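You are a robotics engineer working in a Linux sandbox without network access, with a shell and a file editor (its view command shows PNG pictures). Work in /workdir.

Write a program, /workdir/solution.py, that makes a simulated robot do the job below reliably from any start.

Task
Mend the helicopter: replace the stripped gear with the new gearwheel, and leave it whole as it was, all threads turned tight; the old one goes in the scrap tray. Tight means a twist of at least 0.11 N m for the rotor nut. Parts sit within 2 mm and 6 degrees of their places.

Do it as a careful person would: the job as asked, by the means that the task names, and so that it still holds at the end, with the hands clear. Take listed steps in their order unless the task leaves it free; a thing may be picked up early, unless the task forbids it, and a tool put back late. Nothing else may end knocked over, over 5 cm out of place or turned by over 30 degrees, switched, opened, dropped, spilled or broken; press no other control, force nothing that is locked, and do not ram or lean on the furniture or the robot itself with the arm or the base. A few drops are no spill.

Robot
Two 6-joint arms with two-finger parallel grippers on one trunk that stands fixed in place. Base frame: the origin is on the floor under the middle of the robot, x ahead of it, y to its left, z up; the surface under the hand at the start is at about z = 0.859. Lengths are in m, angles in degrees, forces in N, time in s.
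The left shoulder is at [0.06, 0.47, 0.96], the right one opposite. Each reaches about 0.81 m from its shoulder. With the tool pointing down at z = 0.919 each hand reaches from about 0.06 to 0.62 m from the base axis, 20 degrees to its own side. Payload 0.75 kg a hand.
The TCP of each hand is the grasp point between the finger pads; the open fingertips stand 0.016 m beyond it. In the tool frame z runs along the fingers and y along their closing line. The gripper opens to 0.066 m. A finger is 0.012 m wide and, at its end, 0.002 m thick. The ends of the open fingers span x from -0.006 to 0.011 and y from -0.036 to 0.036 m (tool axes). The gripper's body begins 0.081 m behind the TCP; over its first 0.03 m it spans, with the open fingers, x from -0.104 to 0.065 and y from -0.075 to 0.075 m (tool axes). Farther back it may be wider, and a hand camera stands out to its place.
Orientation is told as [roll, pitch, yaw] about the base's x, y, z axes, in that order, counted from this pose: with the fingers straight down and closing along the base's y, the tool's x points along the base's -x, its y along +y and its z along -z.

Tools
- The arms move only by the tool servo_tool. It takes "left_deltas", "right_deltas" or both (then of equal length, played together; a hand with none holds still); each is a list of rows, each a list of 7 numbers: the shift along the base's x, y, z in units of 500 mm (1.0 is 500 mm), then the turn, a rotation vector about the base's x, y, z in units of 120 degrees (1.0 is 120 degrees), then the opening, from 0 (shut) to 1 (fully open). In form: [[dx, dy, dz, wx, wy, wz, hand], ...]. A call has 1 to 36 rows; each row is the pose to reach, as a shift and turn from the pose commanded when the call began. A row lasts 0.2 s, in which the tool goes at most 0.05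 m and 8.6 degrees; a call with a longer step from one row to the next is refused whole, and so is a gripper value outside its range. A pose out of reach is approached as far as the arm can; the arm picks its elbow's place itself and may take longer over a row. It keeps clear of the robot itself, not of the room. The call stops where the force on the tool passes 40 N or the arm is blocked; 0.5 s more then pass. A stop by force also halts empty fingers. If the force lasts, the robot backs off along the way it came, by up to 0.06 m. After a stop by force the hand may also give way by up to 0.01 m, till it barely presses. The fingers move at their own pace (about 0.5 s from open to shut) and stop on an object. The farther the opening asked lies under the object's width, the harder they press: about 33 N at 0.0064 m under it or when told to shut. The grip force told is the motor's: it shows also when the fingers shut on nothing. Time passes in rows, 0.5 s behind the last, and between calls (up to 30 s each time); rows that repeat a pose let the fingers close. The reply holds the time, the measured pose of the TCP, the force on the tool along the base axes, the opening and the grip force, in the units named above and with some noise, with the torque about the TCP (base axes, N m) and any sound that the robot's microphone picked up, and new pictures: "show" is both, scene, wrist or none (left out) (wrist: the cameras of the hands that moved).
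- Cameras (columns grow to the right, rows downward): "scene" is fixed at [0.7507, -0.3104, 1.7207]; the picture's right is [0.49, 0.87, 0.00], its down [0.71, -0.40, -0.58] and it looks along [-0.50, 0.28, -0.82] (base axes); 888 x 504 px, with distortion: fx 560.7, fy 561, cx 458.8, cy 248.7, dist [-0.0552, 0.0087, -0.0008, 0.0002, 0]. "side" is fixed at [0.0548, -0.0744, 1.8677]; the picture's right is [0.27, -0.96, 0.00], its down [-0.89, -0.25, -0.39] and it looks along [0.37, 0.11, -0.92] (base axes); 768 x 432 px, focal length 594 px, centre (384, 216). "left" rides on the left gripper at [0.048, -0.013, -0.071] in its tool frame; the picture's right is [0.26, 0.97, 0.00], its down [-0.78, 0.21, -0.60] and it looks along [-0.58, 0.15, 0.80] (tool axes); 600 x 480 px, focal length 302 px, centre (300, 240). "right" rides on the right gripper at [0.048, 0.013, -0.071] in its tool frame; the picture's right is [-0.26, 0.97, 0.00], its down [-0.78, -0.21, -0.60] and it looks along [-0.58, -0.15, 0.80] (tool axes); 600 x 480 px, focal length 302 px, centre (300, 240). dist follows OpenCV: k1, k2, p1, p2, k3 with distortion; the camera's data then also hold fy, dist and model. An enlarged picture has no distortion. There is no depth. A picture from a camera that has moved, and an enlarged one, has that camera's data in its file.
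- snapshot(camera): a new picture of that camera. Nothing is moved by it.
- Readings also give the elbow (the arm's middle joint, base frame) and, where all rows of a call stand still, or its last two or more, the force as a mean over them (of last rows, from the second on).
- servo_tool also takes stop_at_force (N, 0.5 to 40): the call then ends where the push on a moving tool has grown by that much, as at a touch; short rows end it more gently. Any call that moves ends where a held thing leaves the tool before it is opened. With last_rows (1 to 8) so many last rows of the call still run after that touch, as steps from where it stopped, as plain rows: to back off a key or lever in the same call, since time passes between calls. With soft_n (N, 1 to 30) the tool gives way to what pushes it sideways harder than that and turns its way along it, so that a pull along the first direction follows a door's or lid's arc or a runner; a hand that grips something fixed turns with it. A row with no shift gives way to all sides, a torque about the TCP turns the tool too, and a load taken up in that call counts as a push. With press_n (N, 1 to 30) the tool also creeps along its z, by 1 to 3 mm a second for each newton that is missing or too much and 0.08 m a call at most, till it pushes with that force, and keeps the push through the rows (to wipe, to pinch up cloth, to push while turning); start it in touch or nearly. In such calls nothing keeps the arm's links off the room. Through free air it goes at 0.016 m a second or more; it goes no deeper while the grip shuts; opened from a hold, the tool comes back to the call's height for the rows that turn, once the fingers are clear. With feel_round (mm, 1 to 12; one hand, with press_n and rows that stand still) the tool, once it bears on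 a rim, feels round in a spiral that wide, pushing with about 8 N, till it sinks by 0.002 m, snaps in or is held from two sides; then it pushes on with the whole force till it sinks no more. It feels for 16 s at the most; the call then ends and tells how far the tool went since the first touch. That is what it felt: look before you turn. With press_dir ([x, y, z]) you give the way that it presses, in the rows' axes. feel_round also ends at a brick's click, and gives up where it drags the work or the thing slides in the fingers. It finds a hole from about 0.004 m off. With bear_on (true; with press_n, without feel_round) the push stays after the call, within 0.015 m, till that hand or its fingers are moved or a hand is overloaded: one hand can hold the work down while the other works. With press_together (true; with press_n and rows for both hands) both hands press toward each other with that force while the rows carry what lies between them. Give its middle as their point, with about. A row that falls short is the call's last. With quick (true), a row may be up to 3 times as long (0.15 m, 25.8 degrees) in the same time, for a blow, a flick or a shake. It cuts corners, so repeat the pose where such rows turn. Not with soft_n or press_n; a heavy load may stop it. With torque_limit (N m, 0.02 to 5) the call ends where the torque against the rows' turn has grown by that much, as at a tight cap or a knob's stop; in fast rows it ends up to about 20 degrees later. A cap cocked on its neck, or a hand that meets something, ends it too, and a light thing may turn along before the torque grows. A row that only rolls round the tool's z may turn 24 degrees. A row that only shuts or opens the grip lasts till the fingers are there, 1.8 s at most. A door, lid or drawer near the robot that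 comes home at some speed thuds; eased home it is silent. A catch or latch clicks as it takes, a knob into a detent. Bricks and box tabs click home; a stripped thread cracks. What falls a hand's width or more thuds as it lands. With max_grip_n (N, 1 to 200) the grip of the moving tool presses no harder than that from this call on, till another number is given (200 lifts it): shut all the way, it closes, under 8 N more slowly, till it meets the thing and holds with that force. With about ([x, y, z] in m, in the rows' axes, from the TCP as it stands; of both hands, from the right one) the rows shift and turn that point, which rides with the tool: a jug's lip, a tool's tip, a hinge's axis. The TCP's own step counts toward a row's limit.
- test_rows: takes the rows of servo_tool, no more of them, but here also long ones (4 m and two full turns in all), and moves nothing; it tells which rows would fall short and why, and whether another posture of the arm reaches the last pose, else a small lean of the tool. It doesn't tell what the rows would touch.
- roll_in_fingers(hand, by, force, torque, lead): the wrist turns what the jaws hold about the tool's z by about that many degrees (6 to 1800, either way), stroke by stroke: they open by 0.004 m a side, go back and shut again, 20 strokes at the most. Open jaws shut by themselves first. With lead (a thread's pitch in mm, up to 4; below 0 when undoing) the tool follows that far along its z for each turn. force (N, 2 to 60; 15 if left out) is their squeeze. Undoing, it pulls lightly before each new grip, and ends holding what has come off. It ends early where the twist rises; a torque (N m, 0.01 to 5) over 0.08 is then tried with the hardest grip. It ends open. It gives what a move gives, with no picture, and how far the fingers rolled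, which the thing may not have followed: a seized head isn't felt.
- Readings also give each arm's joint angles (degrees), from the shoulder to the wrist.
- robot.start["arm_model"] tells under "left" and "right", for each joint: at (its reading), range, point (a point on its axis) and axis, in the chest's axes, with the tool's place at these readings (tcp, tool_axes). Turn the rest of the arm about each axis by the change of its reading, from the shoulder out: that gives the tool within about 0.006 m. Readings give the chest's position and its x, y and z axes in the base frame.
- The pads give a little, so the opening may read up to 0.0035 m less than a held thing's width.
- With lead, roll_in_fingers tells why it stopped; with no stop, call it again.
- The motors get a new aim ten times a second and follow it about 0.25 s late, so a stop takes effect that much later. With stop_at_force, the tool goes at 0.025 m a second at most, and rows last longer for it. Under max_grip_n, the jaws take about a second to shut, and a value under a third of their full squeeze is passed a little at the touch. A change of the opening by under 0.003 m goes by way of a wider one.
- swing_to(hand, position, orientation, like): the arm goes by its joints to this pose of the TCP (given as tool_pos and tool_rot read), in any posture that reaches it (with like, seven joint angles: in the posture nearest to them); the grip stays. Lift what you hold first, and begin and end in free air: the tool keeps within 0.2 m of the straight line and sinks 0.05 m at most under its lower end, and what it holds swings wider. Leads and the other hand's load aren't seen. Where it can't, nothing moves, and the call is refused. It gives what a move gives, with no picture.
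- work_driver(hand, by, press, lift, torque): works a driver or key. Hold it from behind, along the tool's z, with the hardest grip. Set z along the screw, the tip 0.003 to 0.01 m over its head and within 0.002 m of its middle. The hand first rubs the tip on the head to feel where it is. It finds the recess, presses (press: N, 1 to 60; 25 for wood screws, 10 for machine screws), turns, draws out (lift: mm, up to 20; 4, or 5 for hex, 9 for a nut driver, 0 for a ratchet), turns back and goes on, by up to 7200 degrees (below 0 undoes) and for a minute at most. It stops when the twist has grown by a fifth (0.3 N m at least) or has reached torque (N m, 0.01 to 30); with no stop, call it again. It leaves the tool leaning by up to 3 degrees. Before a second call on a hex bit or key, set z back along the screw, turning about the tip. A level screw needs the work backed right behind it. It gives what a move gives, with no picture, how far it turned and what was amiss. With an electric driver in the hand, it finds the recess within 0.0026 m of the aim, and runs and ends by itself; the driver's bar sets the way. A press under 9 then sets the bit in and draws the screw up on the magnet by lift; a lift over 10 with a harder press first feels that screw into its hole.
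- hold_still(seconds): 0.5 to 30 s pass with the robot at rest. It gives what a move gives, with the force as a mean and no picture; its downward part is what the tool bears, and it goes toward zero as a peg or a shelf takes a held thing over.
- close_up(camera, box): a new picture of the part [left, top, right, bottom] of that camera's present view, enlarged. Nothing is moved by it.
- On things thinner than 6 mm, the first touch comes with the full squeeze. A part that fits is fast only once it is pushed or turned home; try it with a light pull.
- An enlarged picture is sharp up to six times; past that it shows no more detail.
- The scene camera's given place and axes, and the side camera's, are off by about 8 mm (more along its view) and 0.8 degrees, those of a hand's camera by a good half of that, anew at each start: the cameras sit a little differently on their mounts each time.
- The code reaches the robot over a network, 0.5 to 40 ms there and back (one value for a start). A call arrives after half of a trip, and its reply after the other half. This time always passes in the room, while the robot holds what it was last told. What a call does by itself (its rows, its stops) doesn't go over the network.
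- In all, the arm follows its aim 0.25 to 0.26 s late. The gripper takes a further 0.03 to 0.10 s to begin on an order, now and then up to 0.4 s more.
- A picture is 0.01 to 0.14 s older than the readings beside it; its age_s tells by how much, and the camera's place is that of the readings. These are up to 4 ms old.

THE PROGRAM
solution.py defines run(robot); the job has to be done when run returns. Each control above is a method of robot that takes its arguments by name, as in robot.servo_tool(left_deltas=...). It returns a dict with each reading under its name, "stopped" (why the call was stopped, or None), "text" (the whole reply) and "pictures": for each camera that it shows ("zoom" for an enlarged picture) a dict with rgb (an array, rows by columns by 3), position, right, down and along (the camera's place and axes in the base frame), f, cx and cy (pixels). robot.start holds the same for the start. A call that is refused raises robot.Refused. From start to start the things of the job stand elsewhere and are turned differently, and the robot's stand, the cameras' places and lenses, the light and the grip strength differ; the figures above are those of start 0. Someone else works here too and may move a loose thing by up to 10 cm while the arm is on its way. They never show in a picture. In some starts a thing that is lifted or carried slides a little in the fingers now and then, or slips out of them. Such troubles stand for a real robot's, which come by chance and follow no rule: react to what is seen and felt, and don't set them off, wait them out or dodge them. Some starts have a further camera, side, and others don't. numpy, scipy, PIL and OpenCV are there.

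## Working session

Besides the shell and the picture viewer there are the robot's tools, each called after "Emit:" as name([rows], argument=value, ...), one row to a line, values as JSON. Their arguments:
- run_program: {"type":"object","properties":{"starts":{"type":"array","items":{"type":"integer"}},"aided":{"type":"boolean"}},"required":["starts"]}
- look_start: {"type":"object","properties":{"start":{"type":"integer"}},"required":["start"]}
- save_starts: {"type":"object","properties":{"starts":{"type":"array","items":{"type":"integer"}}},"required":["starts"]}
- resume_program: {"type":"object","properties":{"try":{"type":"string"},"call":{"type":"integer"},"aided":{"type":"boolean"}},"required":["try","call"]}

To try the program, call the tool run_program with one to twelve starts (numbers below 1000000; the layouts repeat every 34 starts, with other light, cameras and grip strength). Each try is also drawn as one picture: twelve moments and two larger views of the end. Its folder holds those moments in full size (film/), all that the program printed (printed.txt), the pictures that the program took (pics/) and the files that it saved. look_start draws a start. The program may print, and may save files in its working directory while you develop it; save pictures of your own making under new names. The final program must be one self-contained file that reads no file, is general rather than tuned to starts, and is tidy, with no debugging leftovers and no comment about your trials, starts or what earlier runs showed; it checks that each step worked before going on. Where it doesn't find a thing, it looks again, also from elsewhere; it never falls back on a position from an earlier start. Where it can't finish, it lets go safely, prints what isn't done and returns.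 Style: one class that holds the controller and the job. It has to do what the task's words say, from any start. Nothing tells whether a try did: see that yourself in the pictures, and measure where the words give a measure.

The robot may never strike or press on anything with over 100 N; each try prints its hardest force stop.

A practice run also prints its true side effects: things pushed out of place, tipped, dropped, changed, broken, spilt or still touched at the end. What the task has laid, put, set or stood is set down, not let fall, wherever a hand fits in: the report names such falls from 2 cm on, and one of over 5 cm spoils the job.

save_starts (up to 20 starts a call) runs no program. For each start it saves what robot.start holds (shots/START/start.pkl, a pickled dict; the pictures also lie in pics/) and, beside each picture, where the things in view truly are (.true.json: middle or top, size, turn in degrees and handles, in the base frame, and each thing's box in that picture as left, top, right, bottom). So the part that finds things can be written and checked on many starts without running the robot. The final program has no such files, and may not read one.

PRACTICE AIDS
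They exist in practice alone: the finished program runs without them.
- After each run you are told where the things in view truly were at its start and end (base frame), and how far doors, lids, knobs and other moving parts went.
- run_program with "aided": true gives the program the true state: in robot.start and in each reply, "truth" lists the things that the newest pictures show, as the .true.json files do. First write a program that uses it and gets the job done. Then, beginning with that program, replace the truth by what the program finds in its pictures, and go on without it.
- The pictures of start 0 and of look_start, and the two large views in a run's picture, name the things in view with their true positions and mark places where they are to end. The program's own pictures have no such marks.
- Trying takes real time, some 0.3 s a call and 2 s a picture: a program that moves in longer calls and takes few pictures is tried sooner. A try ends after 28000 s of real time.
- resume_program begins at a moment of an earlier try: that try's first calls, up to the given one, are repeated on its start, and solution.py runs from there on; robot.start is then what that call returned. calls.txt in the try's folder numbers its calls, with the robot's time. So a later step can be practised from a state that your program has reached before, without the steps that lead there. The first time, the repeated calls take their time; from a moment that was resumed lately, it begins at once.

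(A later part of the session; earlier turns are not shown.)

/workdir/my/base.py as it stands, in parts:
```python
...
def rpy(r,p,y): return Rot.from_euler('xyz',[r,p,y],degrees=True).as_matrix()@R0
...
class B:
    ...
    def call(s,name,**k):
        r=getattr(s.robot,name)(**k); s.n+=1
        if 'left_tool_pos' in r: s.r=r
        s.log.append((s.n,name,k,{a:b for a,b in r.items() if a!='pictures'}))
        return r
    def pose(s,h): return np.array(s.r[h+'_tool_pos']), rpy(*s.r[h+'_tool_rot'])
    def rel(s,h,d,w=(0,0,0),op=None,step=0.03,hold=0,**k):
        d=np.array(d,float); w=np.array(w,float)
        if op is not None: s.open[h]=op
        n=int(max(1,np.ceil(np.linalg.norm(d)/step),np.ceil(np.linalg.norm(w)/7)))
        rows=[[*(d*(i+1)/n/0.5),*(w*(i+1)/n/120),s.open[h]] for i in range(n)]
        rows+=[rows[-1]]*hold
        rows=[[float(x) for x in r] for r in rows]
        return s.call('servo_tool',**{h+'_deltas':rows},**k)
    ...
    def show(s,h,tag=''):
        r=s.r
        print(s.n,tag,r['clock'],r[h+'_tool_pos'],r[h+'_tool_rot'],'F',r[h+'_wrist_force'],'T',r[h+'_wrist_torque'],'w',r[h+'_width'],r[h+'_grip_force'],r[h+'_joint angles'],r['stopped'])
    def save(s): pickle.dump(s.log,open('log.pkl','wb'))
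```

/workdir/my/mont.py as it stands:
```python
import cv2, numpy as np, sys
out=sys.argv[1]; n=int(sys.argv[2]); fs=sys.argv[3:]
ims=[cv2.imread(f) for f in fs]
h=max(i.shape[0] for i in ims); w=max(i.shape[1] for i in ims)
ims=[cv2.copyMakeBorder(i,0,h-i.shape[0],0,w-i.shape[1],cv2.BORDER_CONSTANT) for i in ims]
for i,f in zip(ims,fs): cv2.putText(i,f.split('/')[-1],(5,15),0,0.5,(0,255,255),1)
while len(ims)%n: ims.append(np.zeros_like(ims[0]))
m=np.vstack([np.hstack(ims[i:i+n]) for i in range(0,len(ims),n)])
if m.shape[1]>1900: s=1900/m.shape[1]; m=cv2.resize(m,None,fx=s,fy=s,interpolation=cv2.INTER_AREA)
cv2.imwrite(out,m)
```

View /workdir/my/m.png

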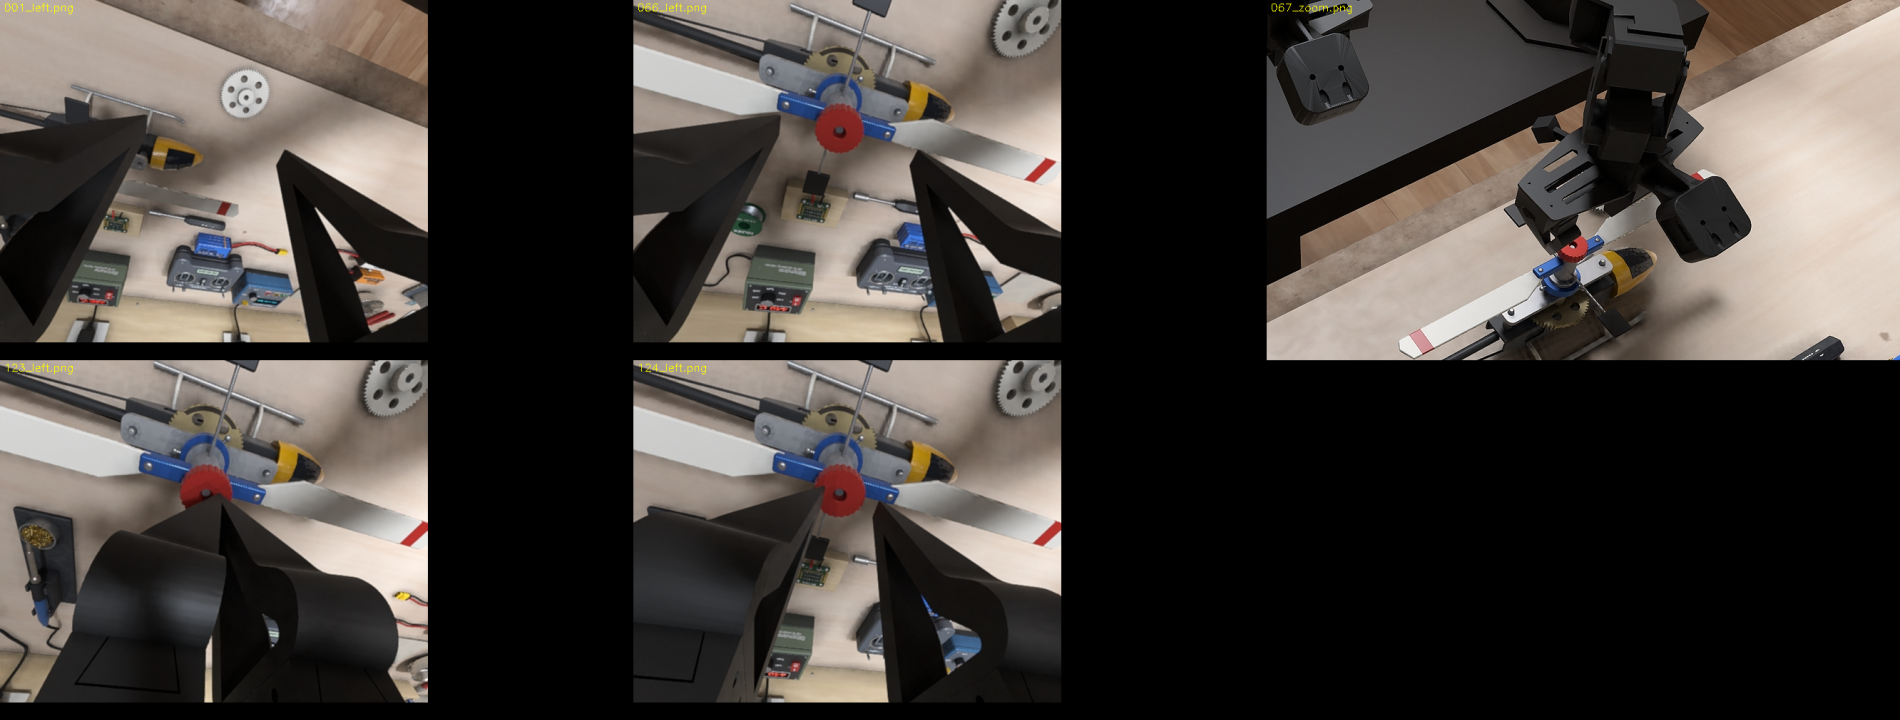

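```bash
cd /workdir; cat > my/kin.py <<'E'
import numpy as np
from scipy.spatial.transform import Rotation as Rot
J=[0,1,3,4,5,6]
class Kin:
    def __init__(s,m,chest):
        s.at=np.radians(np.array(m['at'])[J]); s.pt=np.array(m['point'])[J]+chest
        s.ax=np.array(m['axis'])[J]; s.ax/=np.linalg.norm(s.ax,axis=1)[:,None]
        s.p0=np.array(m['tcp'])+chest; s.R0=Rot.from_matrix(np.array(m['tool_axes']).T).as_matrix()
    def fk(s,q):
        R=np.eye(3); t=np.zeros(3); ax=[];pt=[]
        for i in range(6):
            ax.append(R@s.ax[i]); pt.append(R@s.pt[i]+t)
            Ri=Rot.from_rotvec(s.ax[i]*(q[i]-s.at[i])).as_matrix()
            t=t+R@(s.pt[i]-Ri@s.pt[i]); R=R@Ri
        p=R@s.p0+t; ax=np.array(ax)
        return p,R@s.R0,np.vstack([np.cross(ax,p-np.array(pt)).T,ax.T])
    def ik(s,p,R,q):
        q=q.copy()
        for i in range(30):
            a,B,Jm=s.fk(q); e=np.r_[p-a,Rot.from_matrix(R@B.T).as_rotvec()]
            if np.abs(e).max()<1e-7: break
            q+=np.linalg.solve(Jm.T@Jm+1e-7*np.eye(6),Jm.T@e)
        return q
E
cat > /tmp/a.py <<'E'
import sys; sys.path.insert(0,'my')
from base import *; from kin import *
import matplotlib
E
python3 /tmp/a.py; cat > /tmp/a.py <<'E'
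import sys; sys.path.insert(0,'my')
from base import *; from kin import *
s=pickle.load(open('shots/0/start.pkl','rb')); log=pickle.load(open('runs/004_start0/log.pkl','rb'))
K=Kin(s['arm_model']['left'],np.array(s['chest position']))
pc=np.array(s['left_tool_pos']); Rc=rpy(*s['left_tool_rot'])
for n,name,k,r in log:
    if name!='servo_tool': continue
    row=np.array(k['left_deltas'][-1]); pc=pc+row[:3]*.5; Rc=Rot.from_rotvec(row[3:6]*120,degrees=True).as_matrix()@Rc
    q=np.radians(np.array(r['left_joint angles'])[J]); p,R,Jm=K.fk(q)
    qm=K.ik(np.array(r['left_tool_pos']),rpy(*r['left_tool_rot']),q)
    qc=K.ik(pc,Rc,q)
    tau=Jm.T@np.r_[r['left_wrist_force'],r['left_wrist_torque']]
    if n%3==0: print(n,np.round((p-r['left_tool_pos'])*1e3,1),np.round(np.degrees(qc-qm),2),np.round(tau,2))
E
python3 /tmp/a.py
```

```text
3 [-0.2 -0.1 -0.1] [-0.15  0.65 -0.7  -0.08  0.13 -0.25] [0.32 0.2  1.8  0.27 1.09 0.06]
6 [ 0.2 -0.1 -0.5] [-0.26  0.25 -0.78 -0.11 -0.17 -0.36] [0.44 0.66 1.97 0.21 1.03 0.09]
9 [ 0.1 -0.1 -0.2] [-0.12  0.31 -0.71 -0.19 -0.1  -0.33] [-0.08  0.37  2.32 -0.09  1.41  0.09]
12 [ 0.3 -0.2  0.3] [ 0.2  -0.16 -0.11 -0.19 -0.24 -0.02] [0.22 0.34 0.63 0.08 0.33 0.05]
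15 [-0.2 -0.2  0.1] [ 0.46 -0.59  0.25 -0.19 -0.17  0.35] [-0.33 -0.29 -2.11 -0.24 -1.3  -0.06]
18 [-0.3 -0.2 -0.2] [ 0.42 -0.59  0.04 -0.26 -0.17  0.3 ] [-0.01  0.06 -1.72 -0.07 -1.34 -0.06]
21 [-0.2 -0.2 -0.2] [ 0.09 -0.14 -0.51 -0.25 -0.06 -0.02] [-0.14  0.46  0.78 -0.11  0.3   0.04]
24 [-0.3  0.  -0.5] [-0.12 -0.53  0.02 -0.18 -0.14 -0.32] [ 0.11 -0.49 -2.    0.1  -1.11  0.09]
27 [-0.1  0.1  0.2] [ 0.21 -0.4  -0.15 -0.25 -0.16 -0.  ] [ 0.04 -0.13 -1.67 -0.   -1.1   0.03]
30 [-0.   0.2  0.1] [ 0.5   0.04 -0.69 -0.19 -0.    0.29] [-0.18  0.46  1.36 -0.15  0.66 -0.04]
33 [0.1 0.3 0.3] [ 0.46  0.39 -0.75 -0.27 -0.07  0.34] [-0.59  1.02  2.57 -0.4   1.19 -0.08]
36 [ 0.2  0.2 -0.6] [ 0.11 -0.03 -0.17 -0.27 -0.23 -0.01] [ 0.28 -0.22  0.1   0.15  0.18  0.02]
39 [ 0.   0.2 -0.1] [ 0.02 -0.1  -0.45 -0.25 -0.17 -0.1 ] [0.15 0.11 1.3  0.06 0.77 0.02]
42 [ 0.4 -0.1 -0.4] [ 0.02 -0.06 -0.15 -0.26 -0.36 -0.1 ] [ 0.22 -0.13  0.34  0.1   0.38  0.02]
45 [ 0.2 -0.1 -0.2] [ 0.05 -0.12  0.27 -0.28 -0.3  -0.07] [ 0.48 -0.77 -1.67  0.24 -0.66  0.05]
48 [ 0.1 -0.2 -0.3] [ 0.02 -0.16  0.01 -0.2  -0.07 -0.09] [ 0.33 -0.57 -1.76  0.18 -0.86  0.05]
51 [-0.1  0.2 -0. ] [ 0.04 -0.2  -0.27 -0.27  0.03 -0.08] [0.1  0.34 0.5  0.04 0.09 0.05]
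54 [-0.3  0.   0.2] [-0.21  1.24 -3.08 -0.19  1.19 -0.46] [-0.02  1.37  2.84  0.07  2.62  0.11]
57 [-0.2 -0.2  0.4] [-0.19  0.04 -1.51 -0.09  0.47 -0.31] [0.08 0.98 1.29 0.06 1.01 0.09]
60 [ 0.4  0.2 -0.1] [-0.23  0.56 -2.65 -0.11  1.53 -0.37] [ 0.26 -1.61 -2.63  0.05 -2.23  0.11]
63 [0.3 0.3 0.5] [-0.24  1.46 -3.48 -0.13  1.73 -0.39] [0.17 1.45 2.99 0.05 2.9  0.12]
66 [0.2 0.2 0.3] [-0.03 -0.12 -2.27 -0.08  1.4  -0.16] [-0.16 -1.38 -3.02 -0.11 -2.9   0.06]
69 [ 0.3  0.1 -0.1] [ 0.22 -0.53 -1.93 -0.14  1.25  0.08] [-0.06 -1.36 -3.62 -0.06 -3.62 -0.01]
72 [-0.  -0.2  0.2] [ 0.24  0.13 -2.77 -0.14  1.43  0.1 ] [ 0.41  1.95  1.74  0.12  0.78 -0.02]
75 [-0.6 -0.1 -0.2] [ 0.02  0.71 -1.93 -0.13  0.93 -0.12] [-0.29  1.69  3.17 -0.11  2.85  0.04]
78 [ 0.1  0.  -0.2] [-0.21 -0.52 -0.84 -0.1   0.64 -0.34] [ 0.09 -0.93 -2.28  0.02 -2.21  0.11]
81 [-0.3 -0.1 -0.1] [-0.06 -0.01 -2.   -0.16  1.08 -0.21] [0.39 1.89 2.43 0.12 1.72 0.07]
84 [ 0.3 -0.2 -0.1] [ 0.14  1.17 -2.88 -0.13  1.42 -0.  ] [-0.48  1.95  3.3  -0.21  2.85  0.  ]
87 [ 0.2 -0.1  0.5] [ 0.38  1.15 -2.98 -0.13  1.54  0.24] [ 0.08  1.87  3.35  0.03  3.09 -0.08]
90 [ 0.1 -0.   0.2] [ 0.14 -0.28 -2.15 -0.15  1.35 -0.01] [-0.58 -1.18 -2.97 -0.23 -3.    0.01]
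93 [ 0.1  0.  -0.7] [ 0.05 -0.29 -2.55 -0.13  1.35 -0.09] [ 0.05  1.08  0.22  0.03 -0.51  0.01]
96 [ 0.   0.4 -0.2] [ 0.02 -0.01 -1.57 -0.11  1.02 -0.12] [ 0.17 -1.63 -2.54  0.09 -2.18  0.02]
99 [ 0.1  0.4 -0.3] [ 0.02 -0.39 -2.05 -0.14  1.23 -0.12] [-0.02 -1.19 -3.44 -0.   -3.57  0.02]
102 [0.1 0.1 0.5] [ 0.05 -0.76 -1.3  -0.14  0.84 -0.09] [-0.11 -1.54 -3.37 -0.03 -3.18  0.05]
105 [ 0.1  0.2 -0.8] [ 0.04 -0.41 -2.29 -0.13  1.35 -0.09] [-0.14  0.04 -1.2  -0.06 -1.57  0.03]
108 [ 0.2  0.2 -0.2] [ 0.03  0.16 -3.36 -0.13  1.85 -0.11] [-0.36  0.73 -0.09 -0.15 -0.64  0.  ]Traceback (most recent call last):
  File "/tmp/a.py", line 3, in <module>
    import matplotlib
ModuleNotFoundError: No module named 'matplotlib'
```

```bash
cd /workdir; cat > solution.py <<'E'
import sys; sys.path.insert(0,'/workdir/my')
from base import *; from kin import *
def run(robot):
    b=B(robot); L='left'; s=robot.start
    K=Kin(s['arm_model'][L],np.array(s['chest position']))
    out=[]
    for P in ([0.52,0.30,1.04],[0.40,0.38,0.95]):
        pc=np.array(P); Rc=rpy(0,0,0)
        r=b.call('swing_to',hand=L,position=P,orientation=[0,0,0]); b.show(L)
        for i in range(4): b.call('hold_still',seconds=2); b.show(L)
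        q0=K.ik(pc,Rc,np.radians(np.array(b.r['left_joint angles'])[J]))
        for j in range(6):
            for a in [0.25,.5,.75,1,1.25,1.5,2,1.5,1.25,1,.75,.5,.25,0,-.5,-1,-2,-1.5,-1,-.75,-.5,0,0]:
                q=q0.copy(); q[j]+=np.radians(a); p,R,_=K.fk(q)
                b.rel(L,p-pc,Rot.from_matrix(R@Rc.T).as_rotvec(degrees=True)); pc,Rc=p,R
                qm=K.ik(*b.pose(L),q)
                out.append((j,a,np.degrees(qm-q0),b.r['left_wrist_force'],b.r['left_wrist_torque']))
    pickle.dump(out,open('out.pkl','wb'))
    b.save()
E
```

```text
(no output)
```

Emit:
run_program(starts=[0,1])

```text
start 0: the program ran to its end; ended at 225 s after 286 calls; force stops 0; side effects: none; picture: runs/005_start0/film.png
truly, at the start (base frame, m): gearwheel middle [0.348, 0.279, 0.876], turned -93.0 degrees; bearing bridge middle [0.448, 0.12, 0.945], turned -90.0 degrees; swashplate middle [0.448, 0.12, 0.961], turned -90.0 degrees; rotor head middle [0.448, 0.12, 0.985], turned -90.0 degrees; rotor nut middle [0.448, 0.12, 1.006], turned -90.0 degrees; stripped gear middle [0.448, 0.12, 0.928], turned -90.0 degrees; scrap tray top [0.413, -0.265, 0.872], turned -90.0 degrees; model helicopter middle [0.448, 0.042, 0.938], turned -90.0 degrees; scrap tray middle [0.413, -0.265, 0.881], turned -90.0 degrees; nut driver middle [0.605, 0.27, 0.877], turned 180.0 degrees; brass wool ball middle [0.62, -0.04, 0.888], turned -90.0 degrees
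truly, at the end (base frame, m): gearwheel middle [0.348, 0.279, 0.876], turned -93.0 degrees; bearing bridge middle [0.448, 0.12, 0.945], turned -90.0 degrees; swashplate middle [0.448, 0.12, 0.961], turned -90.0 degrees; rotor head middle [0.448, 0.12, 0.985], turned -90.0 degrees; rotor nut middle [0.448, 0.12, 1.006], turned -90.0 degrees; stripped gear middle [0.448, 0.12, 0.928], turned -90.0 degrees; scrap tray top [0.413, -0.265, 0.872], turned -90.0 degrees; nut driver middle [0.605, 0.27, 0.877], turned 180.0 degrees; model helicopter middle [0.448, 0.042, 0.938], turned -90.0 degrees; blue battery plus lead middle [0.653, 0.437, 0.872]; flight battery middle [0.665, 0.341, 0.883], turned 91.0 degrees; blue battery minus lead middle [0.661, 0.437, 0.872]; white battery plug middle [0.607, 0.559, 0.872], turned 179.0 degrees; blue battery plug middle [0.66, 0.51, 0.872], turned 1.0 degrees; white battery minus lead middle [0.609, 0.633, 0.872]; white battery plus lead middle [0.616, 0.633, 0.872]
truly, parts that move: pitch stick turns from 0 (shut) to 27 (open) degrees: -0 at the start, -0 to -0 on the way, -0 at the end; throttle stick turns from -27 (shut) to 27 (open) degrees: -27 at the start, -27 to -27 on the way, -27 at the end; roll gimbal turns from 0 (shut) to 25 (open) degrees: 0 at the start, 0 to 0 on the way, 0 at the end; transmitter power switch turns from -12 (shut) to 12 (open) degrees: -12 at the start, -12 to -12 on the way, -12 at the end
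1  1.4 [0.5175, 0.3021, 1.0313] [0.5, 1.4, 0.5] F [-11.2, 4.6, -3.4] T [0.09, 0.04, 0.08] w 0.0661 0.0 [20.1, 28.3, 0.0, 55.0, 0.1, 98.2, 20.6] None
2  3.9 [0.5182, 0.3017, 1.0316] [0.4, 1.2, 0.5] F [-10.1, 3.1, -2.5] T [0.01, 0.07, 0.09] w 0.0661 0.0 [20.1, 28.3, 0.0, 54.9, 0.1, 98.1, 20.6] None
3  6.4 [0.5184, 0.3015, 1.0316] [0.4, 1.2, 0.4] F [-7.9, 3.6, -2.8] T [0.02, 0.04, 0.12] w 0.0661 0.0 [20.2, 28.4, 0.0, 54.8, 0.1, 98.1, 20.5] None
4  8.9 [0.5186, 0.3013, 1.0317] [0.4, 1.1, 0.4] F [-8.0, 2.4, -1.7] T [0.03, 0.0, 0.11] w 0.0661 0.1 [20.2, 28.4, 0.0, 54.8, 0.1, 98.1, 20.5] None
5  11.5 [0.5187, 0.3012, 1.0317] [0.4, 1.1, 0.4] F [-6.1, 2.7, -2.2] T [0.04, 0.04, 0.1] w 0.0661 0.0 [20.2, 28.4, 0.0, 54.7, 0.1, 98.1, 20.5] None
144  113.8 [0.3987, 0.3792, 0.9418] [0.3, 1.4, 0.0] F [7.0, -1.9, -1.1] T [0.07, 0.09, 0.05] w 0.0661 0.1 [15.0, 3.6, 0.0, 108.7, 0.1, 69.2, 15.0] None
145  116.3 [0.3982, 0.3794, 0.9415] [0.3, 1.5, 0.0] F [5.6, -1.7, 0.4] T [0.07, 0.04, 0.07] w 0.0661 0.0 [15.0, 3.5, 0.0, 108.9, 0.1, 69.1, 14.9] None
146  118.8 [0.3979, 0.3796, 0.9416] [0.3, 1.5, 0.0] F [6.2, -2.3, -0.2] T [0.1, 0.1, 0.04] w 0.0661 0.0 [15.0, 3.5, 0.0, 108.9, 0.1, 69.1, 14.9] None
147  121.3 [0.3977, 0.3797, 0.9417] [0.3, 1.5, 0.0] F [5.6, -2.4, -0.4] T [0.09, 0.03, 0.08] w 0.0661 0.1 [15.0, 3.5, 0.0, 109.0, 0.1, 69.1, 14.9] None
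148  123.9 [0.3975, 0.3798, 0.9417] [0.3, 1.5, 0.0] F [4.2, -1.0, -0.2] T [0.01, 0.01, 0.07] w 0.0661 0.1 [15.0, 3.4, 0.0, 109.0, 0.1, 69.1, 14.9] None

start 1: the program ran to its end; ended at 222 s after 286 calls; force stops 0; side effects: none; picture: runs/005_start1/film.png
truly, at the start (base frame, m): gearwheel middle [0.45, 0.387, 0.876], turned -20.0 degrees; bearing bridge middle [0.398, 0.12, 0.945], turned -90.0 degrees; swashplate middle [0.398, 0.12, 0.961], turned -90.0 degrees; rotor head middle [0.398, 0.12, 0.985], turned -90.0 degrees; rotor nut middle [0.398, 0.12, 1.006], turned -90.0 degrees; stripped gear middle [0.398, 0.12, 0.928], turned -90.0 degrees; scrap tray top [0.363, -0.265, 0.872], turned -90.0 degrees; model helicopter middle [0.398, 0.042, 0.938], turned -90.0 degrees; scrap tray middle [0.363, -0.265, 0.881], turned -90.0 degrees; nut driver middle [0.555, 0.27, 0.877], turned 180.0 degrees; flight battery middle [0.615, 0.341, 0.883], turned 91.0 degrees; speed controller board middle [0.59, 0.14, 0.882], turned -90.0 degrees; blue battery plus lead middle [0.603, 0.437, 0.872]; blue battery minus lead middle [0.611, 0.437, 0.872]
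truly, at the end (base frame, m): gearwheel middle [0.45, 0.387, 0.876], turned -20.0 degrees; bearing bridge middle [0.398, 0.12, 0.945], turned -90.0 degrees; swashplate middle [0.398, 0.12, 0.961], turned -90.0 degrees; rotor head middle [0.398, 0.12, 0.985], turned -90.0 degrees; rotor nut middle [0.398, 0.12, 1.006], turned -90.0 degrees; stripped gear middle [0.398, 0.12, 0.928], turned -90.0 degrees; scrap tray top [0.363, -0.265, 0.872], turned -90.0 degrees; nut driver middle [0.555, 0.27, 0.877], turned 180.0 degrees; blue battery plus lead middle [0.603, 0.437, 0.872]; flight battery middle [0.615, 0.341, 0.883], turned 91.0 degrees; blue battery minus lead middle [0.611, 0.437, 0.872]; model helicopter middle [0.398, 0.042, 0.938], turned -90.0 degrees; white battery plug middle [0.557, 0.56, 0.872], turned 179.0 degrees; blue battery plug middle [0.61, 0.51, 0.872], turned 1.0 degrees; white battery minus lead middle [0.559, 0.633, 0.872]; throttle stick middle [0.707, 0.394, 0.925], turned to -27.0 degrees (shut -27.0, open 27.0)
truly, parts that move: pitch stick turns from 0 (shut) to 27 (open) degrees: -0 at the start, -0 to -0 on the way, -0 at the end; throttle stick turns from -27 (shut) to 27 (open) degrees: -27 at the start, -27 to -27 on the way, -27 at the end; roll gimbal turns from 0 (shut) to 25 (open) degrees: 0 at the start, 0 to 0 on the way, 0 at the end; transmitter power switch turns from -12 (shut) to 12 (open) degrees: -12 at the start, -12 to -12 on the way, -12 at the end
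1  1.5 [0.5169, 0.3003, 1.0311] [0.7, 1.7, 0.2] F [-11.0, 3.8, -4.8] T [0.09, 0.08, 0.08] w 0.0663 0.0 [20.4, 28.6, 0.0, 54.5, 0.0, 98.8, 20.5] None
2  4.0 [0.5175, 0.3001, 1.0309] [0.6, 1.6, 0.1] F [-10.6, 3.7, -2.6] T [0.09, 0.08, 0.12] w 0.0663 0.1 [20.3, 28.7, 0.0, 54.3, 0.0, 98.7, 20.4] None
3  6.5 [0.5178, 0.3001, 1.031] [0.6, 1.6, 0.1] F [-8.5, 2.3, -3.2] T [0.05, 0.1, 0.07] w 0.0663 0.0 [20.3, 28.7, 0.0, 54.3, 0.0, 98.7, 20.4] None
4  9.1 [0.5182, 0.3002, 1.0313] [0.6, 1.5, 0.1] F [-7.4, 3.1, -2.9] T [0.05, 0.11, 0.09] w 0.0663 0.1 [20.3, 28.8, 0.0, 54.2, 0.0, 98.7, 20.4] None
5  11.6 [0.5184, 0.3002, 1.0313] [0.5, 1.5, 0.1] F [-7.7, 2.2, -1.5] T [0.07, 0.04, 0.11] w 0.0663 0.1 [20.3, 28.8, 0.0, 54.2, 0.0, 98.7, 20.4] None
144  112.6 [0.3986, 0.379, 0.9419] [0.3, 1.3, 0.1] F [6.9, -2.6, 0.4] T [0.08, 0.04, 0.05] w 0.0663 0.0 [15.0, 3.5, 0.0, 108.9, 0.1, 69.0, 15.0] None
145  115.1 [0.3982, 0.3793, 0.9418] [0.3, 1.3, 0.1] F [5.8, -3.2, 0.0] T [0.05, 0.08, 0.1] w 0.0663 0.0 [15.0, 3.5, 0.0, 108.9, 0.1, 69.0, 15.0] None
146  117.6 [0.398, 0.3793, 0.9416] [0.3, 1.3, 0.1] F [5.5, -3.5, 0.1] T [0.09, 0.06, 0.11] w 0.0663 0.1 [15.0, 3.4, 0.0, 109.0, 0.1, 69.0, 15.0] None
147  120.1 [0.3979, 0.3795, 0.9416] [0.3, 1.3, 0.1] F [5.5, -2.6, -0.1] T [0.07, 0.06, 0.05] w 0.0663 0.0 [14.9, 3.4, 0.0, 109.0, 0.1, 68.9, 14.9] None
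148  122.6 [0.3977, 0.3796, 0.9416] [0.3, 1.3, 0.1] F [4.9, -3.0, -0.2] T [0.05, 0.03, 0.1] w 0.0663 0.2 [14.9, 3.4, 0.0, 109.1, 0.1, 68.9, 14.9] None
```

```bash
cd /workdir; ls runs; cat > /tmp/a.py <<'E'
import pickle,numpy as np,glob
np.set_printoptions(precision=2,suppress=True,linewidth=220)
for f in sorted(glob.glob('runs/*/out.pkl')):
    o=pickle.load(open(f,'rb')); print(f)
    print('cmd  ',np.array([x[1] for x in o[:23]]))
    for k in range(12):
        seg=o[k*23:k*23+23]; j=seg[0][0]
        print(j,' '.join('%5.2f'%x[2][j] for x in seg))
E
python3 /tmp/a.py
```

```text
003_start0
004_start0
005_start0
005_start1
runs/005_start0/out.pkl
cmd   [ 0.25  0.5   0.75  1.    1.25  1.5   2.    1.5   1.25  1.    0.75  0.5   0.25  0.   -0.5  -1.   -2.   -1.5  -1.   -0.75 -0.5   0.    0.  ]
0 -0.08  0.07  0.33  0.79  0.91  1.14  1.85  1.83  1.53  1.25  1.21  0.76  0.44  0.18 -0.09 -0.87 -1.75 -1.75 -1.22 -1.14 -0.68 -0.30 -0.29
1  1.12  1.00  1.11  1.19  1.52  1.69  2.55  2.69  2.67  2.60  2.62  2.53  2.04  2.00  1.54  0.92 -0.06 -0.07 -0.09 -0.17  0.05  0.21  0.50
2  0.74  0.91  1.14  1.82  1.83  1.82  2.13  2.20  2.20  1.49  1.39  1.37  0.88  0.80  0.53  0.06 -0.66 -0.65 -0.62 -0.29 -0.19  0.48  0.48
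3 -0.02  0.10  0.60  0.59  1.19  1.15  1.74  1.69  1.46  1.23  1.01  0.75  0.71  0.05 -0.52 -0.78 -1.61 -1.66 -1.03 -0.99 -0.77 -0.18 -0.18
4  0.14  0.14  0.64  0.54  1.12  1.17  1.82  1.57  1.65  1.20  0.72  0.59  0.20  0.12 -0.31 -0.70 -2.22 -1.98 -1.54 -0.54 -0.48  0.04  0.08
5  0.10  0.21  0.31  0.31  1.09  1.09  1.72  1.70  1.41  1.41  1.19  1.01  0.72  0.60 -0.07 -0.60 -1.50 -1.50 -1.39 -1.29 -0.62 -0.41 -0.41
0  0.08  0.18  0.45  0.70  0.93  1.42  1.59  1.67  1.60  1.43  1.16  0.91  0.60  0.34 -0.35 -0.53 -1.53 -1.53 -1.13 -1.06 -0.91 -0.22 -0.22
1  0.91  0.89  0.88  1.09  1.58  1.58  2.33  2.35  2.35  2.35  2.19  1.66  1.60  1.34  0.81  0.40 -0.80 -0.82 -0.63 -0.51 -0.33  0.24  0.25
2  0.51  0.86  0.94  1.16  1.36  1.82  2.30  2.30  2.13  1.82  1.79  1.32  1.07  0.89  0.48 -0.12 -0.98 -1.02 -1.09 -0.52 -0.45  0.14  0.19
3  0.12  0.30  0.27  0.87  0.84  1.52  1.63  1.66  1.37  1.37  1.11  0.72  0.69 -0.04 -0.12 -0.95 -1.61 -1.50 -1.40 -1.06 -0.93 -0.19 -0.19
4  0.35  0.35  0.75  0.75  1.06  1.35  1.66  1.60  1.14  1.01  1.01  0.46  0.44  0.00 -0.36 -0.79 -1.62 -1.71 -1.24 -0.70 -0.62 -0.13 -0.13
5 -0.07  0.25  0.25  0.63  0.59  1.44  1.44  1.44  1.44  0.99  0.93  0.92  0.92  0.48 -0.21 -0.29 -1.60 -1.42 -1.43 -1.45 -0.63 -0.57 -0.55
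runs/005_start1/out.pkl
cmd   [ 0.25  0.5   0.75  1.    1.25  1.5   2.    1.5   1.25  1.    0.75  0.5   0.25  0.   -0.5  -1.   -2.   -1.5  -1.   -0.75 -0.5   0.    0.  ]
0  0.03  0.15  0.35  0.74  1.09  1.25  1.55  1.68  1.63  1.37  1.13  0.91  0.71  0.37 -0.30 -0.74 -1.89 -1.90 -1.32 -1.11 -0.86 -0.30 -0.30
1  0.86  1.03  1.30  1.33  1.54  2.08  2.39  2.45  2.52  2.45  2.46  2.39  2.35  1.85  1.49  0.90 -0.03 -0.08 -0.04 -0.08 -0.08  0.26  0.26
2  0.70  0.64  1.25  1.33  1.33  1.59  2.18  2.29  2.25  1.72  1.78  1.18  1.04  0.91  0.23 -0.11 -1.39 -1.31 -0.97 -0.62 -0.39 -0.43 -0.18
3 -0.16  0.10  0.42  0.64  0.91  1.27  1.73  1.70  1.26  1.20  0.69  0.69  0.42  0.01 -0.47 -0.65 -1.96 -1.64 -1.20 -0.78 -0.78 -0.37 -0.37
4  0.18  0.32  0.30  0.77  0.95  0.91  2.11  1.35  1.40  1.41  0.95  0.98  0.36  0.38 -0.55 -0.51 -1.82 -1.70 -0.84 -0.86 -0.74  0.31  0.18
5  0.03  0.37  0.37  0.55  0.94  1.14  1.34  1.44  1.44  1.24  1.03  1.03  0.41  0.32 -0.39 -0.46 -1.47 -1.47 -1.29 -1.25 -1.05 -0.26 -0.26
0  0.09  0.18  0.29  0.52  1.16  1.19  1.81  1.77  1.62  1.30  1.03  0.83  0.76  0.49 -0.21 -0.67 -1.53 -1.53 -1.33 -1.14 -0.84 -0.43 -0.43
1  0.82  0.85  0.98  1.03  1.64  1.77  2.14  2.24  2.20  2.24  2.10  2.01  1.77  1.40  0.92  0.41 -0.54 -0.74 -0.71 -0.66 -0.55  0.14  0.13
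2  0.60  0.67  0.91  1.31  1.52  1.61  1.96  1.92  1.90  1.74  1.75  1.19  1.11  0.99  0.47 -0.18 -1.22 -1.28 -1.03 -0.68 -0.45  0.17  0.19
3 -0.02  0.29  0.63  0.74  1.06  1.40  1.74  1.71  1.16  1.06  1.06  0.48  0.48  0.48 -0.28 -0.96 -1.71 -1.64 -1.29 -0.95 -0.64 -0.30 -0.30
4 -0.01  0.56  0.56  1.06  1.06  1.59  1.96  1.66  1.68  1.33  0.97  0.97  0.40  0.40 -0.09 -0.52 -1.56 -1.68 -1.05 -1.01 -0.62 -0.14 -0.16
5 -0.09  0.21  0.21  0.41  0.61  0.81  1.58  1.58  1.48  1.48  1.48  0.70  0.70  0.01 -0.08 -0.67 -1.36 -1.56 -1.26 -1.26 -0.97 -0.28 -0.16
```

```bash
cd /workdir; cat > /tmp/a.py <<'E'
import pickle,numpy as np,glob
np.set_printoptions(precision=2,suppress=True,linewidth=220)
log=pickle.load(open('runs/005_start0/log.pkl','rb'))
o=pickle.load(open('runs/005_start0/out.pkl','rb'))
L=[l for l in log if l[1]=='servo_tool']
for k in (9,10,11):
  for i in range(k*23,k*23+17):
    r=L[i][3]; print(o[i][0],'%5.2f'%o[i][1],r['clock'],r['left_joint angles'],r['left_tool_pos'],r['left_tool_rot'],r['left_wrist_force'],r['left_wrist_torque'][2])
E
python3 /tmp/a.py
```

```text
3  0.25 175.1 [14.8, 2.8, 0.0, 108.9, 0.2, 69.1, 14.7] [0.3985, 0.3801, 0.9463] [0.1, 0.8, 0.1] [2.7, -0.4, 1.7] -0.03
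3  0.50 175.8 [14.8, 2.8, 0.0, 108.9, 0.3, 68.9, 14.7] [0.3987, 0.38, 0.9459] [-0.1, 0.7, 0.1] [2.4, -0.7, 2.1] -0.01
3  0.75 176.5 [14.8, 2.8, 0.0, 109.0, 0.3, 68.9, 14.7] [0.3988, 0.3798, 0.9458] [-0.1, 0.6, 0.1] [1.7, -0.1, 2.1] -0.06
3  1.00 177.2 [14.8, 2.8, 0.0, 109.0, 0.9, 69.0, 14.7] [0.3982, 0.3783, 0.9457] [-0.6, 0.9, 0.3] [1.0, 0.2, 2.3] -0.06
3  1.25 177.9 [14.8, 2.8, 0.0, 109.0, 0.9, 68.9, 14.7] [0.3984, 0.3782, 0.9457] [-0.6, 0.8, 0.3] [1.4, -0.6, 1.3] -0.06
3  1.50 178.7 [14.8, 2.8, 0.0, 109.0, 1.5, 68.9, 14.7] [0.3974, 0.3761, 0.9455] [-1.2, 1.0, 0.5] [2.3, -0.8, 1.8] 0.1
3  2.00 179.4 [14.8, 2.8, 0.0, 109.0, 1.6, 68.8, 14.7] [0.3973, 0.3756, 0.9455] [-1.3, 1.0, 0.6] [3.2, -0.1, 2.4] -0.07
3  1.50 180.1 [14.8, 2.8, 0.0, 109.1, 1.6, 68.8, 14.7] [0.397, 0.3757, 0.9451] [-1.3, 1.1, 0.6] [3.0, -0.7, 0.6] 0.0
3  1.25 180.8 [14.8, 2.8, 0.0, 109.1, 1.3, 69.0, 14.7] [0.3967, 0.3767, 0.9451] [-1.0, 1.2, 0.5] [0.3, 0.0, 0.4] -0.06
3  1.00 181.6 [14.8, 2.8, 0.0, 109.1, 1.3, 69.0, 14.7] [0.3967, 0.3767, 0.9451] [-1.0, 1.2, 0.5] [-0.4, 0.4, 0.5] -0.03
3  0.75 182.4 [14.8, 2.8, 0.0, 109.1, 1.1, 68.9, 14.7] [0.397, 0.3773, 0.945] [-0.8, 1.0, 0.4] [-0.1, -0.3, 1.3] -0.03
3  0.50 183.1 [14.8, 2.8, 0.0, 109.1, 0.7, 69.0, 14.7] [0.3971, 0.3786, 0.9447] [-0.4, 1.1, 0.3] [0.4, 0.5, 0.7] -0.05
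3  0.25 183.8 [14.8, 2.8, 0.0, 109.1, 0.7, 69.0, 14.7] [0.3972, 0.3785, 0.9446] [-0.4, 1.0, 0.3] [1.5, -0.7, 1.5] -0.03
3  0.00 184.6 [14.8, 2.8, 0.0, 109.1, 0.0, 69.1, 14.7] [0.3976, 0.3809, 0.9448] [0.3, 1.0, 0.0] [-2.8, 0.8, 0.2] 0.01
3 -0.50 185.3 [14.8, 2.8, 0.0, 109.1, -0.1, 68.8, 14.7] [0.3982, 0.3814, 0.9448] [0.3, 0.7, -0.1] [1.6, -1.3, 1.0] 0.01
3 -1.00 186.0 [14.8, 2.8, 0.0, 109.1, -0.9, 69.0, 14.7] [0.3984, 0.3837, 0.9448] [1.1, 0.7, -0.3] [-3.4, 1.3, 0.3] 0.04
3 -2.00 186.8 [14.8, 2.8, 0.0, 109.1, -1.6, 69.1, 14.7] [0.3987, 0.3862, 0.9447] [1.7, 0.6, -0.6] [-4.0, 0.7, -0.4] 0.05
4  0.25 191.8 [14.8, 2.9, 0.0, 109.1, -0.2, 69.4, 14.7] [0.3968, 0.3818, 0.9448] [0.5, 1.2, -0.1] [-2.2, 1.2, -0.5] -0.09
4  0.50 192.5 [14.8, 2.9, 0.0, 109.1, -0.2, 69.4, 14.7] [0.3968, 0.3818, 0.9448] [0.5, 1.2, -0.1] [-0.3, -0.2, -0.6] -0.08
4  0.75 193.3 [14.8, 2.9, 0.0, 109.1, -0.2, 69.8, 14.7] [0.3956, 0.3818, 0.9447] [0.6, 1.6, -0.1] [-3.3, 1.3, -0.1] -0.03
4  1.00 194.0 [14.8, 2.9, 0.0, 109.1, -0.2, 69.8, 14.7] [0.3956, 0.3818, 0.9447] [0.6, 1.6, -0.1] [0.7, 0.5, 0.1] -0.05
4  1.25 194.7 [14.8, 2.9, 0.0, 109.1, -0.2, 70.1, 14.7] [0.3946, 0.3822, 0.9447] [0.7, 1.9, -0.1] [-1.0, 0.2, 0.6] 0.0
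4  1.50 195.4 [14.8, 2.9, 0.0, 109.1, -0.1, 70.3, 14.7] [0.3933, 0.3821, 0.9448] [0.7, 2.2, -0.1] [-1.1, 0.1, 0.5] 0.01
4  2.00 196.2 [14.8, 2.9, 0.0, 109.1, -0.1, 70.7, 14.7] [0.3925, 0.3827, 0.9448] [0.8, 2.5, -0.1] [-0.3, -0.1, 0.2] -0.01
4  1.50 196.9 [14.8, 2.9, 0.0, 109.1, 0.0, 70.7, 14.7] [0.3923, 0.3822, 0.9448] [0.6, 2.5, 0.0] [-1.2, 0.0, 1.0] 0.0
4  1.25 197.6 [14.8, 2.9, 0.0, 109.1, 0.1, 70.1, 14.7] [0.3943, 0.3815, 0.9449] [0.5, 2.0, 0.0] [2.2, -1.1, 2.0] -0.01
4  1.00 198.3 [14.8, 2.9, 0.0, 109.1, 0.1, 70.0, 14.7] [0.3943, 0.3815, 0.9448] [0.5, 1.9, 0.0] [2.6, 0.3, 1.3] -0.02
4  0.75 199.1 [14.8, 2.9, 0.0, 109.1, 0.0, 70.0, 14.7] [0.3943, 0.3815, 0.9448] [0.5, 1.9, 0.0] [-2.2, 0.6, 0.9] -0.03
4  0.50 199.8 [14.8, 2.9, 0.0, 109.1, 0.0, 69.5, 14.7] [0.3962, 0.381, 0.9446] [0.3, 1.4, 0.0] [0.9, -0.4, -0.3] -0.02
4  0.25 200.5 [14.8, 2.9, 0.0, 109.1, 0.0, 69.5, 14.7] [0.3962, 0.381, 0.9445] [0.3, 1.4, 0.0] [-1.1, 0.7, 0.1] 0.01
4  0.00 201.2 [14.8, 2.9, 0.0, 109.1, 0.0, 69.1, 14.7] [0.3974, 0.3806, 0.9444] [0.2, 1.0, 0.0] [1.6, 0.4, 0.1] 0.0
4 -0.50 202.0 [14.8, 2.9, 0.0, 109.1, 0.0, 68.6, 14.7] [0.399, 0.3805, 0.9446] [0.1, 0.6, 0.0] [1.8, -0.9, 0.5] 0.02
4 -1.00 202.7 [14.8, 2.9, 0.0, 109.1, 0.0, 68.2, 14.7] [0.4003, 0.38, 0.9445] [0.0, 0.2, 0.0] [-0.9, -0.3, 1.1] -0.03
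4 -2.00 203.4 [14.8, 2.9, 0.0, 109.1, 0.0, 67.4, 14.7] [0.403, 0.3789, 0.9445] [-0.2, -0.6, 0.0] [-3.6, 1.0, 0.2] -0.03
5  0.25 208.5 [14.8, 2.9, 0.0, 109.1, 0.2, 68.9, 14.7] [0.3979, 0.3802, 0.9443] [0.1, 0.9, 0.0] [0.8, -0.4, 0.1] 0.04
5  0.50 209.2 [14.8, 2.9, 0.0, 109.1, 0.1, 68.9, 15.0] [0.3979, 0.3806, 0.9443] [0.2, 0.9, 0.3] [1.8, -0.6, -0.1] -0.09
5  0.75 209.9 [14.8, 2.9, 0.0, 109.1, 0.1, 68.9, 15.0] [0.3979, 0.3806, 0.9443] [0.2, 0.9, 0.3] [2.2, 0.8, -0.2] -0.13
5  1.00 210.7 [14.8, 2.9, 0.0, 109.1, 0.0, 68.9, 15.4] [0.3978, 0.3807, 0.9442] [0.3, 0.9, 0.6] [0.5, 0.5, -0.4] -0.07
5  1.25 211.4 [14.8, 2.9, 0.0, 109.1, 0.2, 69.0, 15.4] [0.3975, 0.3803, 0.9442] [0.1, 1.0, 0.7] [-1.7, 0.7, 0.3] -0.09
5  1.50 212.1 [14.8, 2.9, 0.0, 109.1, 0.0, 69.0, 16.2] [0.3976, 0.3806, 0.9443] [0.2, 0.9, 1.5] [-0.4, 0.8, -0.2] -0.07
5  2.00 212.8 [14.8, 2.9, 0.0, 109.1, 0.0, 69.0, 16.2] [0.3977, 0.3806, 0.9443] [0.2, 0.9, 1.5] [-0.9, 0.4, 0.8] -0.1
5  1.50 213.6 [14.8, 2.9, 0.0, 109.1, 0.0, 69.0, 16.2] [0.3977, 0.3806, 0.9443] [0.2, 0.9, 1.5] [-1.2, 0.4, -0.6] -0.04
5  1.25 214.3 [14.8, 2.9, 0.0, 109.1, 0.0, 69.0, 16.2] [0.3977, 0.3806, 0.9443] [0.2, 0.9, 1.5] [0.4, 0.3, 0.1] -0.09
5  1.00 215.0 [14.8, 2.9, 0.0, 109.1, 0.2, 69.0, 15.8] [0.3974, 0.3803, 0.9442] [0.1, 1.0, 1.1] [-1.4, 0.4, -0.2] 0.1
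5  0.75 215.7 [14.8, 2.9, 0.0, 109.1, 0.1, 69.0, 15.8] [0.3975, 0.3806, 0.9442] [0.2, 1.0, 1.0] [-1.2, 0.0, 0.1] 0.1
5  0.50 216.4 [14.8, 2.9, 0.0, 109.1, 0.1, 69.0, 15.8] [0.3975, 0.3807, 0.9442] [0.2, 1.0, 1.0] [-0.7, 0.5, -0.6] 0.15
5  0.25 217.2 [14.8, 2.9, 0.0, 109.1, 0.1, 69.0, 15.7] [0.3975, 0.3807, 0.9442] [0.2, 1.0, 1.0] [-0.9, 1.1, 0.7] 0.15
5  0.00 217.9 [14.8, 2.9, 0.0, 109.1, -0.1, 69.0, 15.3] [0.3976, 0.3809, 0.9441] [0.3, 1.0, 0.5] [-1.1, 0.5, 0.0] 0.13
5 -0.50 218.6 [14.8, 2.9, 0.0, 109.1, 0.1, 69.1, 14.5] [0.3974, 0.3804, 0.9441] [0.2, 1.0, -0.2] [-0.6, -0.3, -0.5] 0.11
5 -1.00 219.3 [14.8, 2.9, 0.0, 109.1, 0.0, 69.1, 14.5] [0.3975, 0.3808, 0.9441] [0.3, 1.0, -0.3] [0.0, -0.4, 1.3] 0.12
5 -2.00 220.2 [14.8, 2.9, 0.0, 109.1, 0.1, 69.1, 13.2] [0.3972, 0.3804, 0.9441] [0.1, 1.1, -1.5] [-1.6, 1.5, -0.7] 0.08
```

```bash
cd /workdir; cat >> my/base.py <<'E'
def proj(p,X):
    d=np.atleast_2d(X)-p['position']; z=d@p['along']
    return np.c_[p['cx']+p['f']*(d@p['right'])/z,p['cy']+p['f']*(d@p['down'])/z]
def zoom(b,cam,X,z):
    r=b.call('snapshot',camera=cam); p=r['pictures'][cam]; h,w=p['rgb'].shape[:2]
    for x,zz in zip(X,z):
        u,v=proj(p,x)[0]; a=w/zz/2; c=h/zz/2
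        u=np.clip(u,a,w-a); v=np.clip(v,c,h-c)
        b.call('close_up',camera=cam,box=[float(u-a),float(v-c),float(u+a),float(v+c)])
def side_pose(target,az,dist,pitch,dz=0):
    R=rpy(0,-pitch,az); a=np.radians(az)
    cam=np.array(target)-dist*np.array([np.cos(a),np.sin(a),0])+[0,0,dz]
    return [float(x) for x in cam-R@np.array([0.048,0.013,-0.071])],[0,-pitch,az]
E
cat > solution.py <<'E'
import sys; sys.path.insert(0,'/workdir/my')
from base import *; from kin import *
def run(robot):
    b=B(robot); L='left'; s=robot.start; Rr='right'
    M=np.array([0.448,0.12,0.868])
    b.call('swing_to',hand=L,position=[0.448,0.12,1.06],orientation=[0,0,0]); b.show(L)
    p,o=side_pose(M+[0,0,0.12],50,0.21,65,0.0)
    b.call('swing_to',hand=Rr,position=p,orientation=o); b.show(Rr)
    zoom(b,Rr,[M+[0,0,0.125],M+[0,0,0.07],M+[0,0,0.03]],[4,4,2])
    zoom(b,L,[M+[0,0,0.12],M+[0,0,0.06]],[3,2])
    b.save()
E
```

```text
(no output)
```

Emit:
run_program(starts=[0], aided=true)

```text
start 0: the program ran to its end; ended at 5 s after 9 calls; force stops 0; side effects: none; picture: runs/006_start0/film.png
truly, at the start (base frame, m): gearwheel middle [0.348, 0.279, 0.876], turned -93.0 degrees; bearing bridge middle [0.448, 0.12, 0.945], turned -90.0 degrees; swashplate middle [0.448, 0.12, 0.961], turned -90.0 degrees; rotor head middle [0.448, 0.12, 0.985], turned -90.0 degrees; rotor nut middle [0.448, 0.12, 1.006], turned -90.0 degrees; stripped gear middle [0.448, 0.12, 0.928], turned -90.0 degrees; scrap tray top [0.413, -0.265, 0.872], turned -90.0 degrees; model helicopter middle [0.448, 0.042, 0.938], turned -90.0 degrees; scrap tray middle [0.413, -0.265, 0.881], turned -90.0 degrees; nut driver middle [0.605, 0.27, 0.877], turned 180.0 degrees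; brass wool ball middle [0.62, -0.04, 0.888], turned -90.0 degrees
truly, at the end (base frame, m): gearwheel middle [0.348, 0.279, 0.876], turned -93.0 degrees; bearing bridge middle [0.448, 0.12, 0.945], turned -90.0 degrees; swashplate middle [0.448, 0.12, 0.961], turned -90.0 degrees; rotor head middle [0.448, 0.12, 0.985], turned -90.0 degrees; rotor nut middle [0.448, 0.12, 1.006], turned -90.0 degrees; stripped gear middle [0.448, 0.12, 0.928], turned -90.0 degrees; scrap tray top [0.413, -0.265, 0.872], turned -90.0 degrees; model helicopter middle [0.448, 0.042, 0.938], turned -90.0 degrees; speed controller board middle [0.64, 0.14, 0.882], turned -90.0 degrees; brass wool ball middle [0.62, -0.04, 0.888], turned -90.0 degrees; nut driver middle [0.605, 0.27, 0.877], turned 180.0 degrees; scrap tray middle [0.413, -0.265, 0.881], turned -90.0 degrees; solder reel middle [0.7, 0.045, 0.88], turned -90.0 degrees; soldering iron stand middle [0.685, -0.04, 0.889], turned -90.0 degrees; flight battery middle [0.665, 0.341, 0.883], turned 91.0 degrees; soldering iron middle [0.699, -0.04, 0.907], turned -90.0 degrees
1  1.9 [0.4464, 0.1195, 1.0508] [0.9, 1.1, 0.0] F [-10.7, 9.4, -4.5] T [-0.04, -0.07, 0.04] w 0.0661 0.0 [42.2, 43.2, 0.0, 24.8, 0.1, 113.5, 42.1] None
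2  5.1 [0.3741, 0.018, 0.982] [-0.4, -63.0, 50.8] F [4.7, 6.8, -3.3] T [0.02, 0.11, 0.08] w 0.0661 0.1 [60.2, 17.6, 0.0, 103.5, 67.1, -9.5, -62.5] None
```

```bash
cd /workdir; D=$(ls -d runs/* | tail -1); python3 my/mont.py my/m.png 3 $(ls $D/pics/*.png | grep -v 000_)
```

```text
(no output)
```

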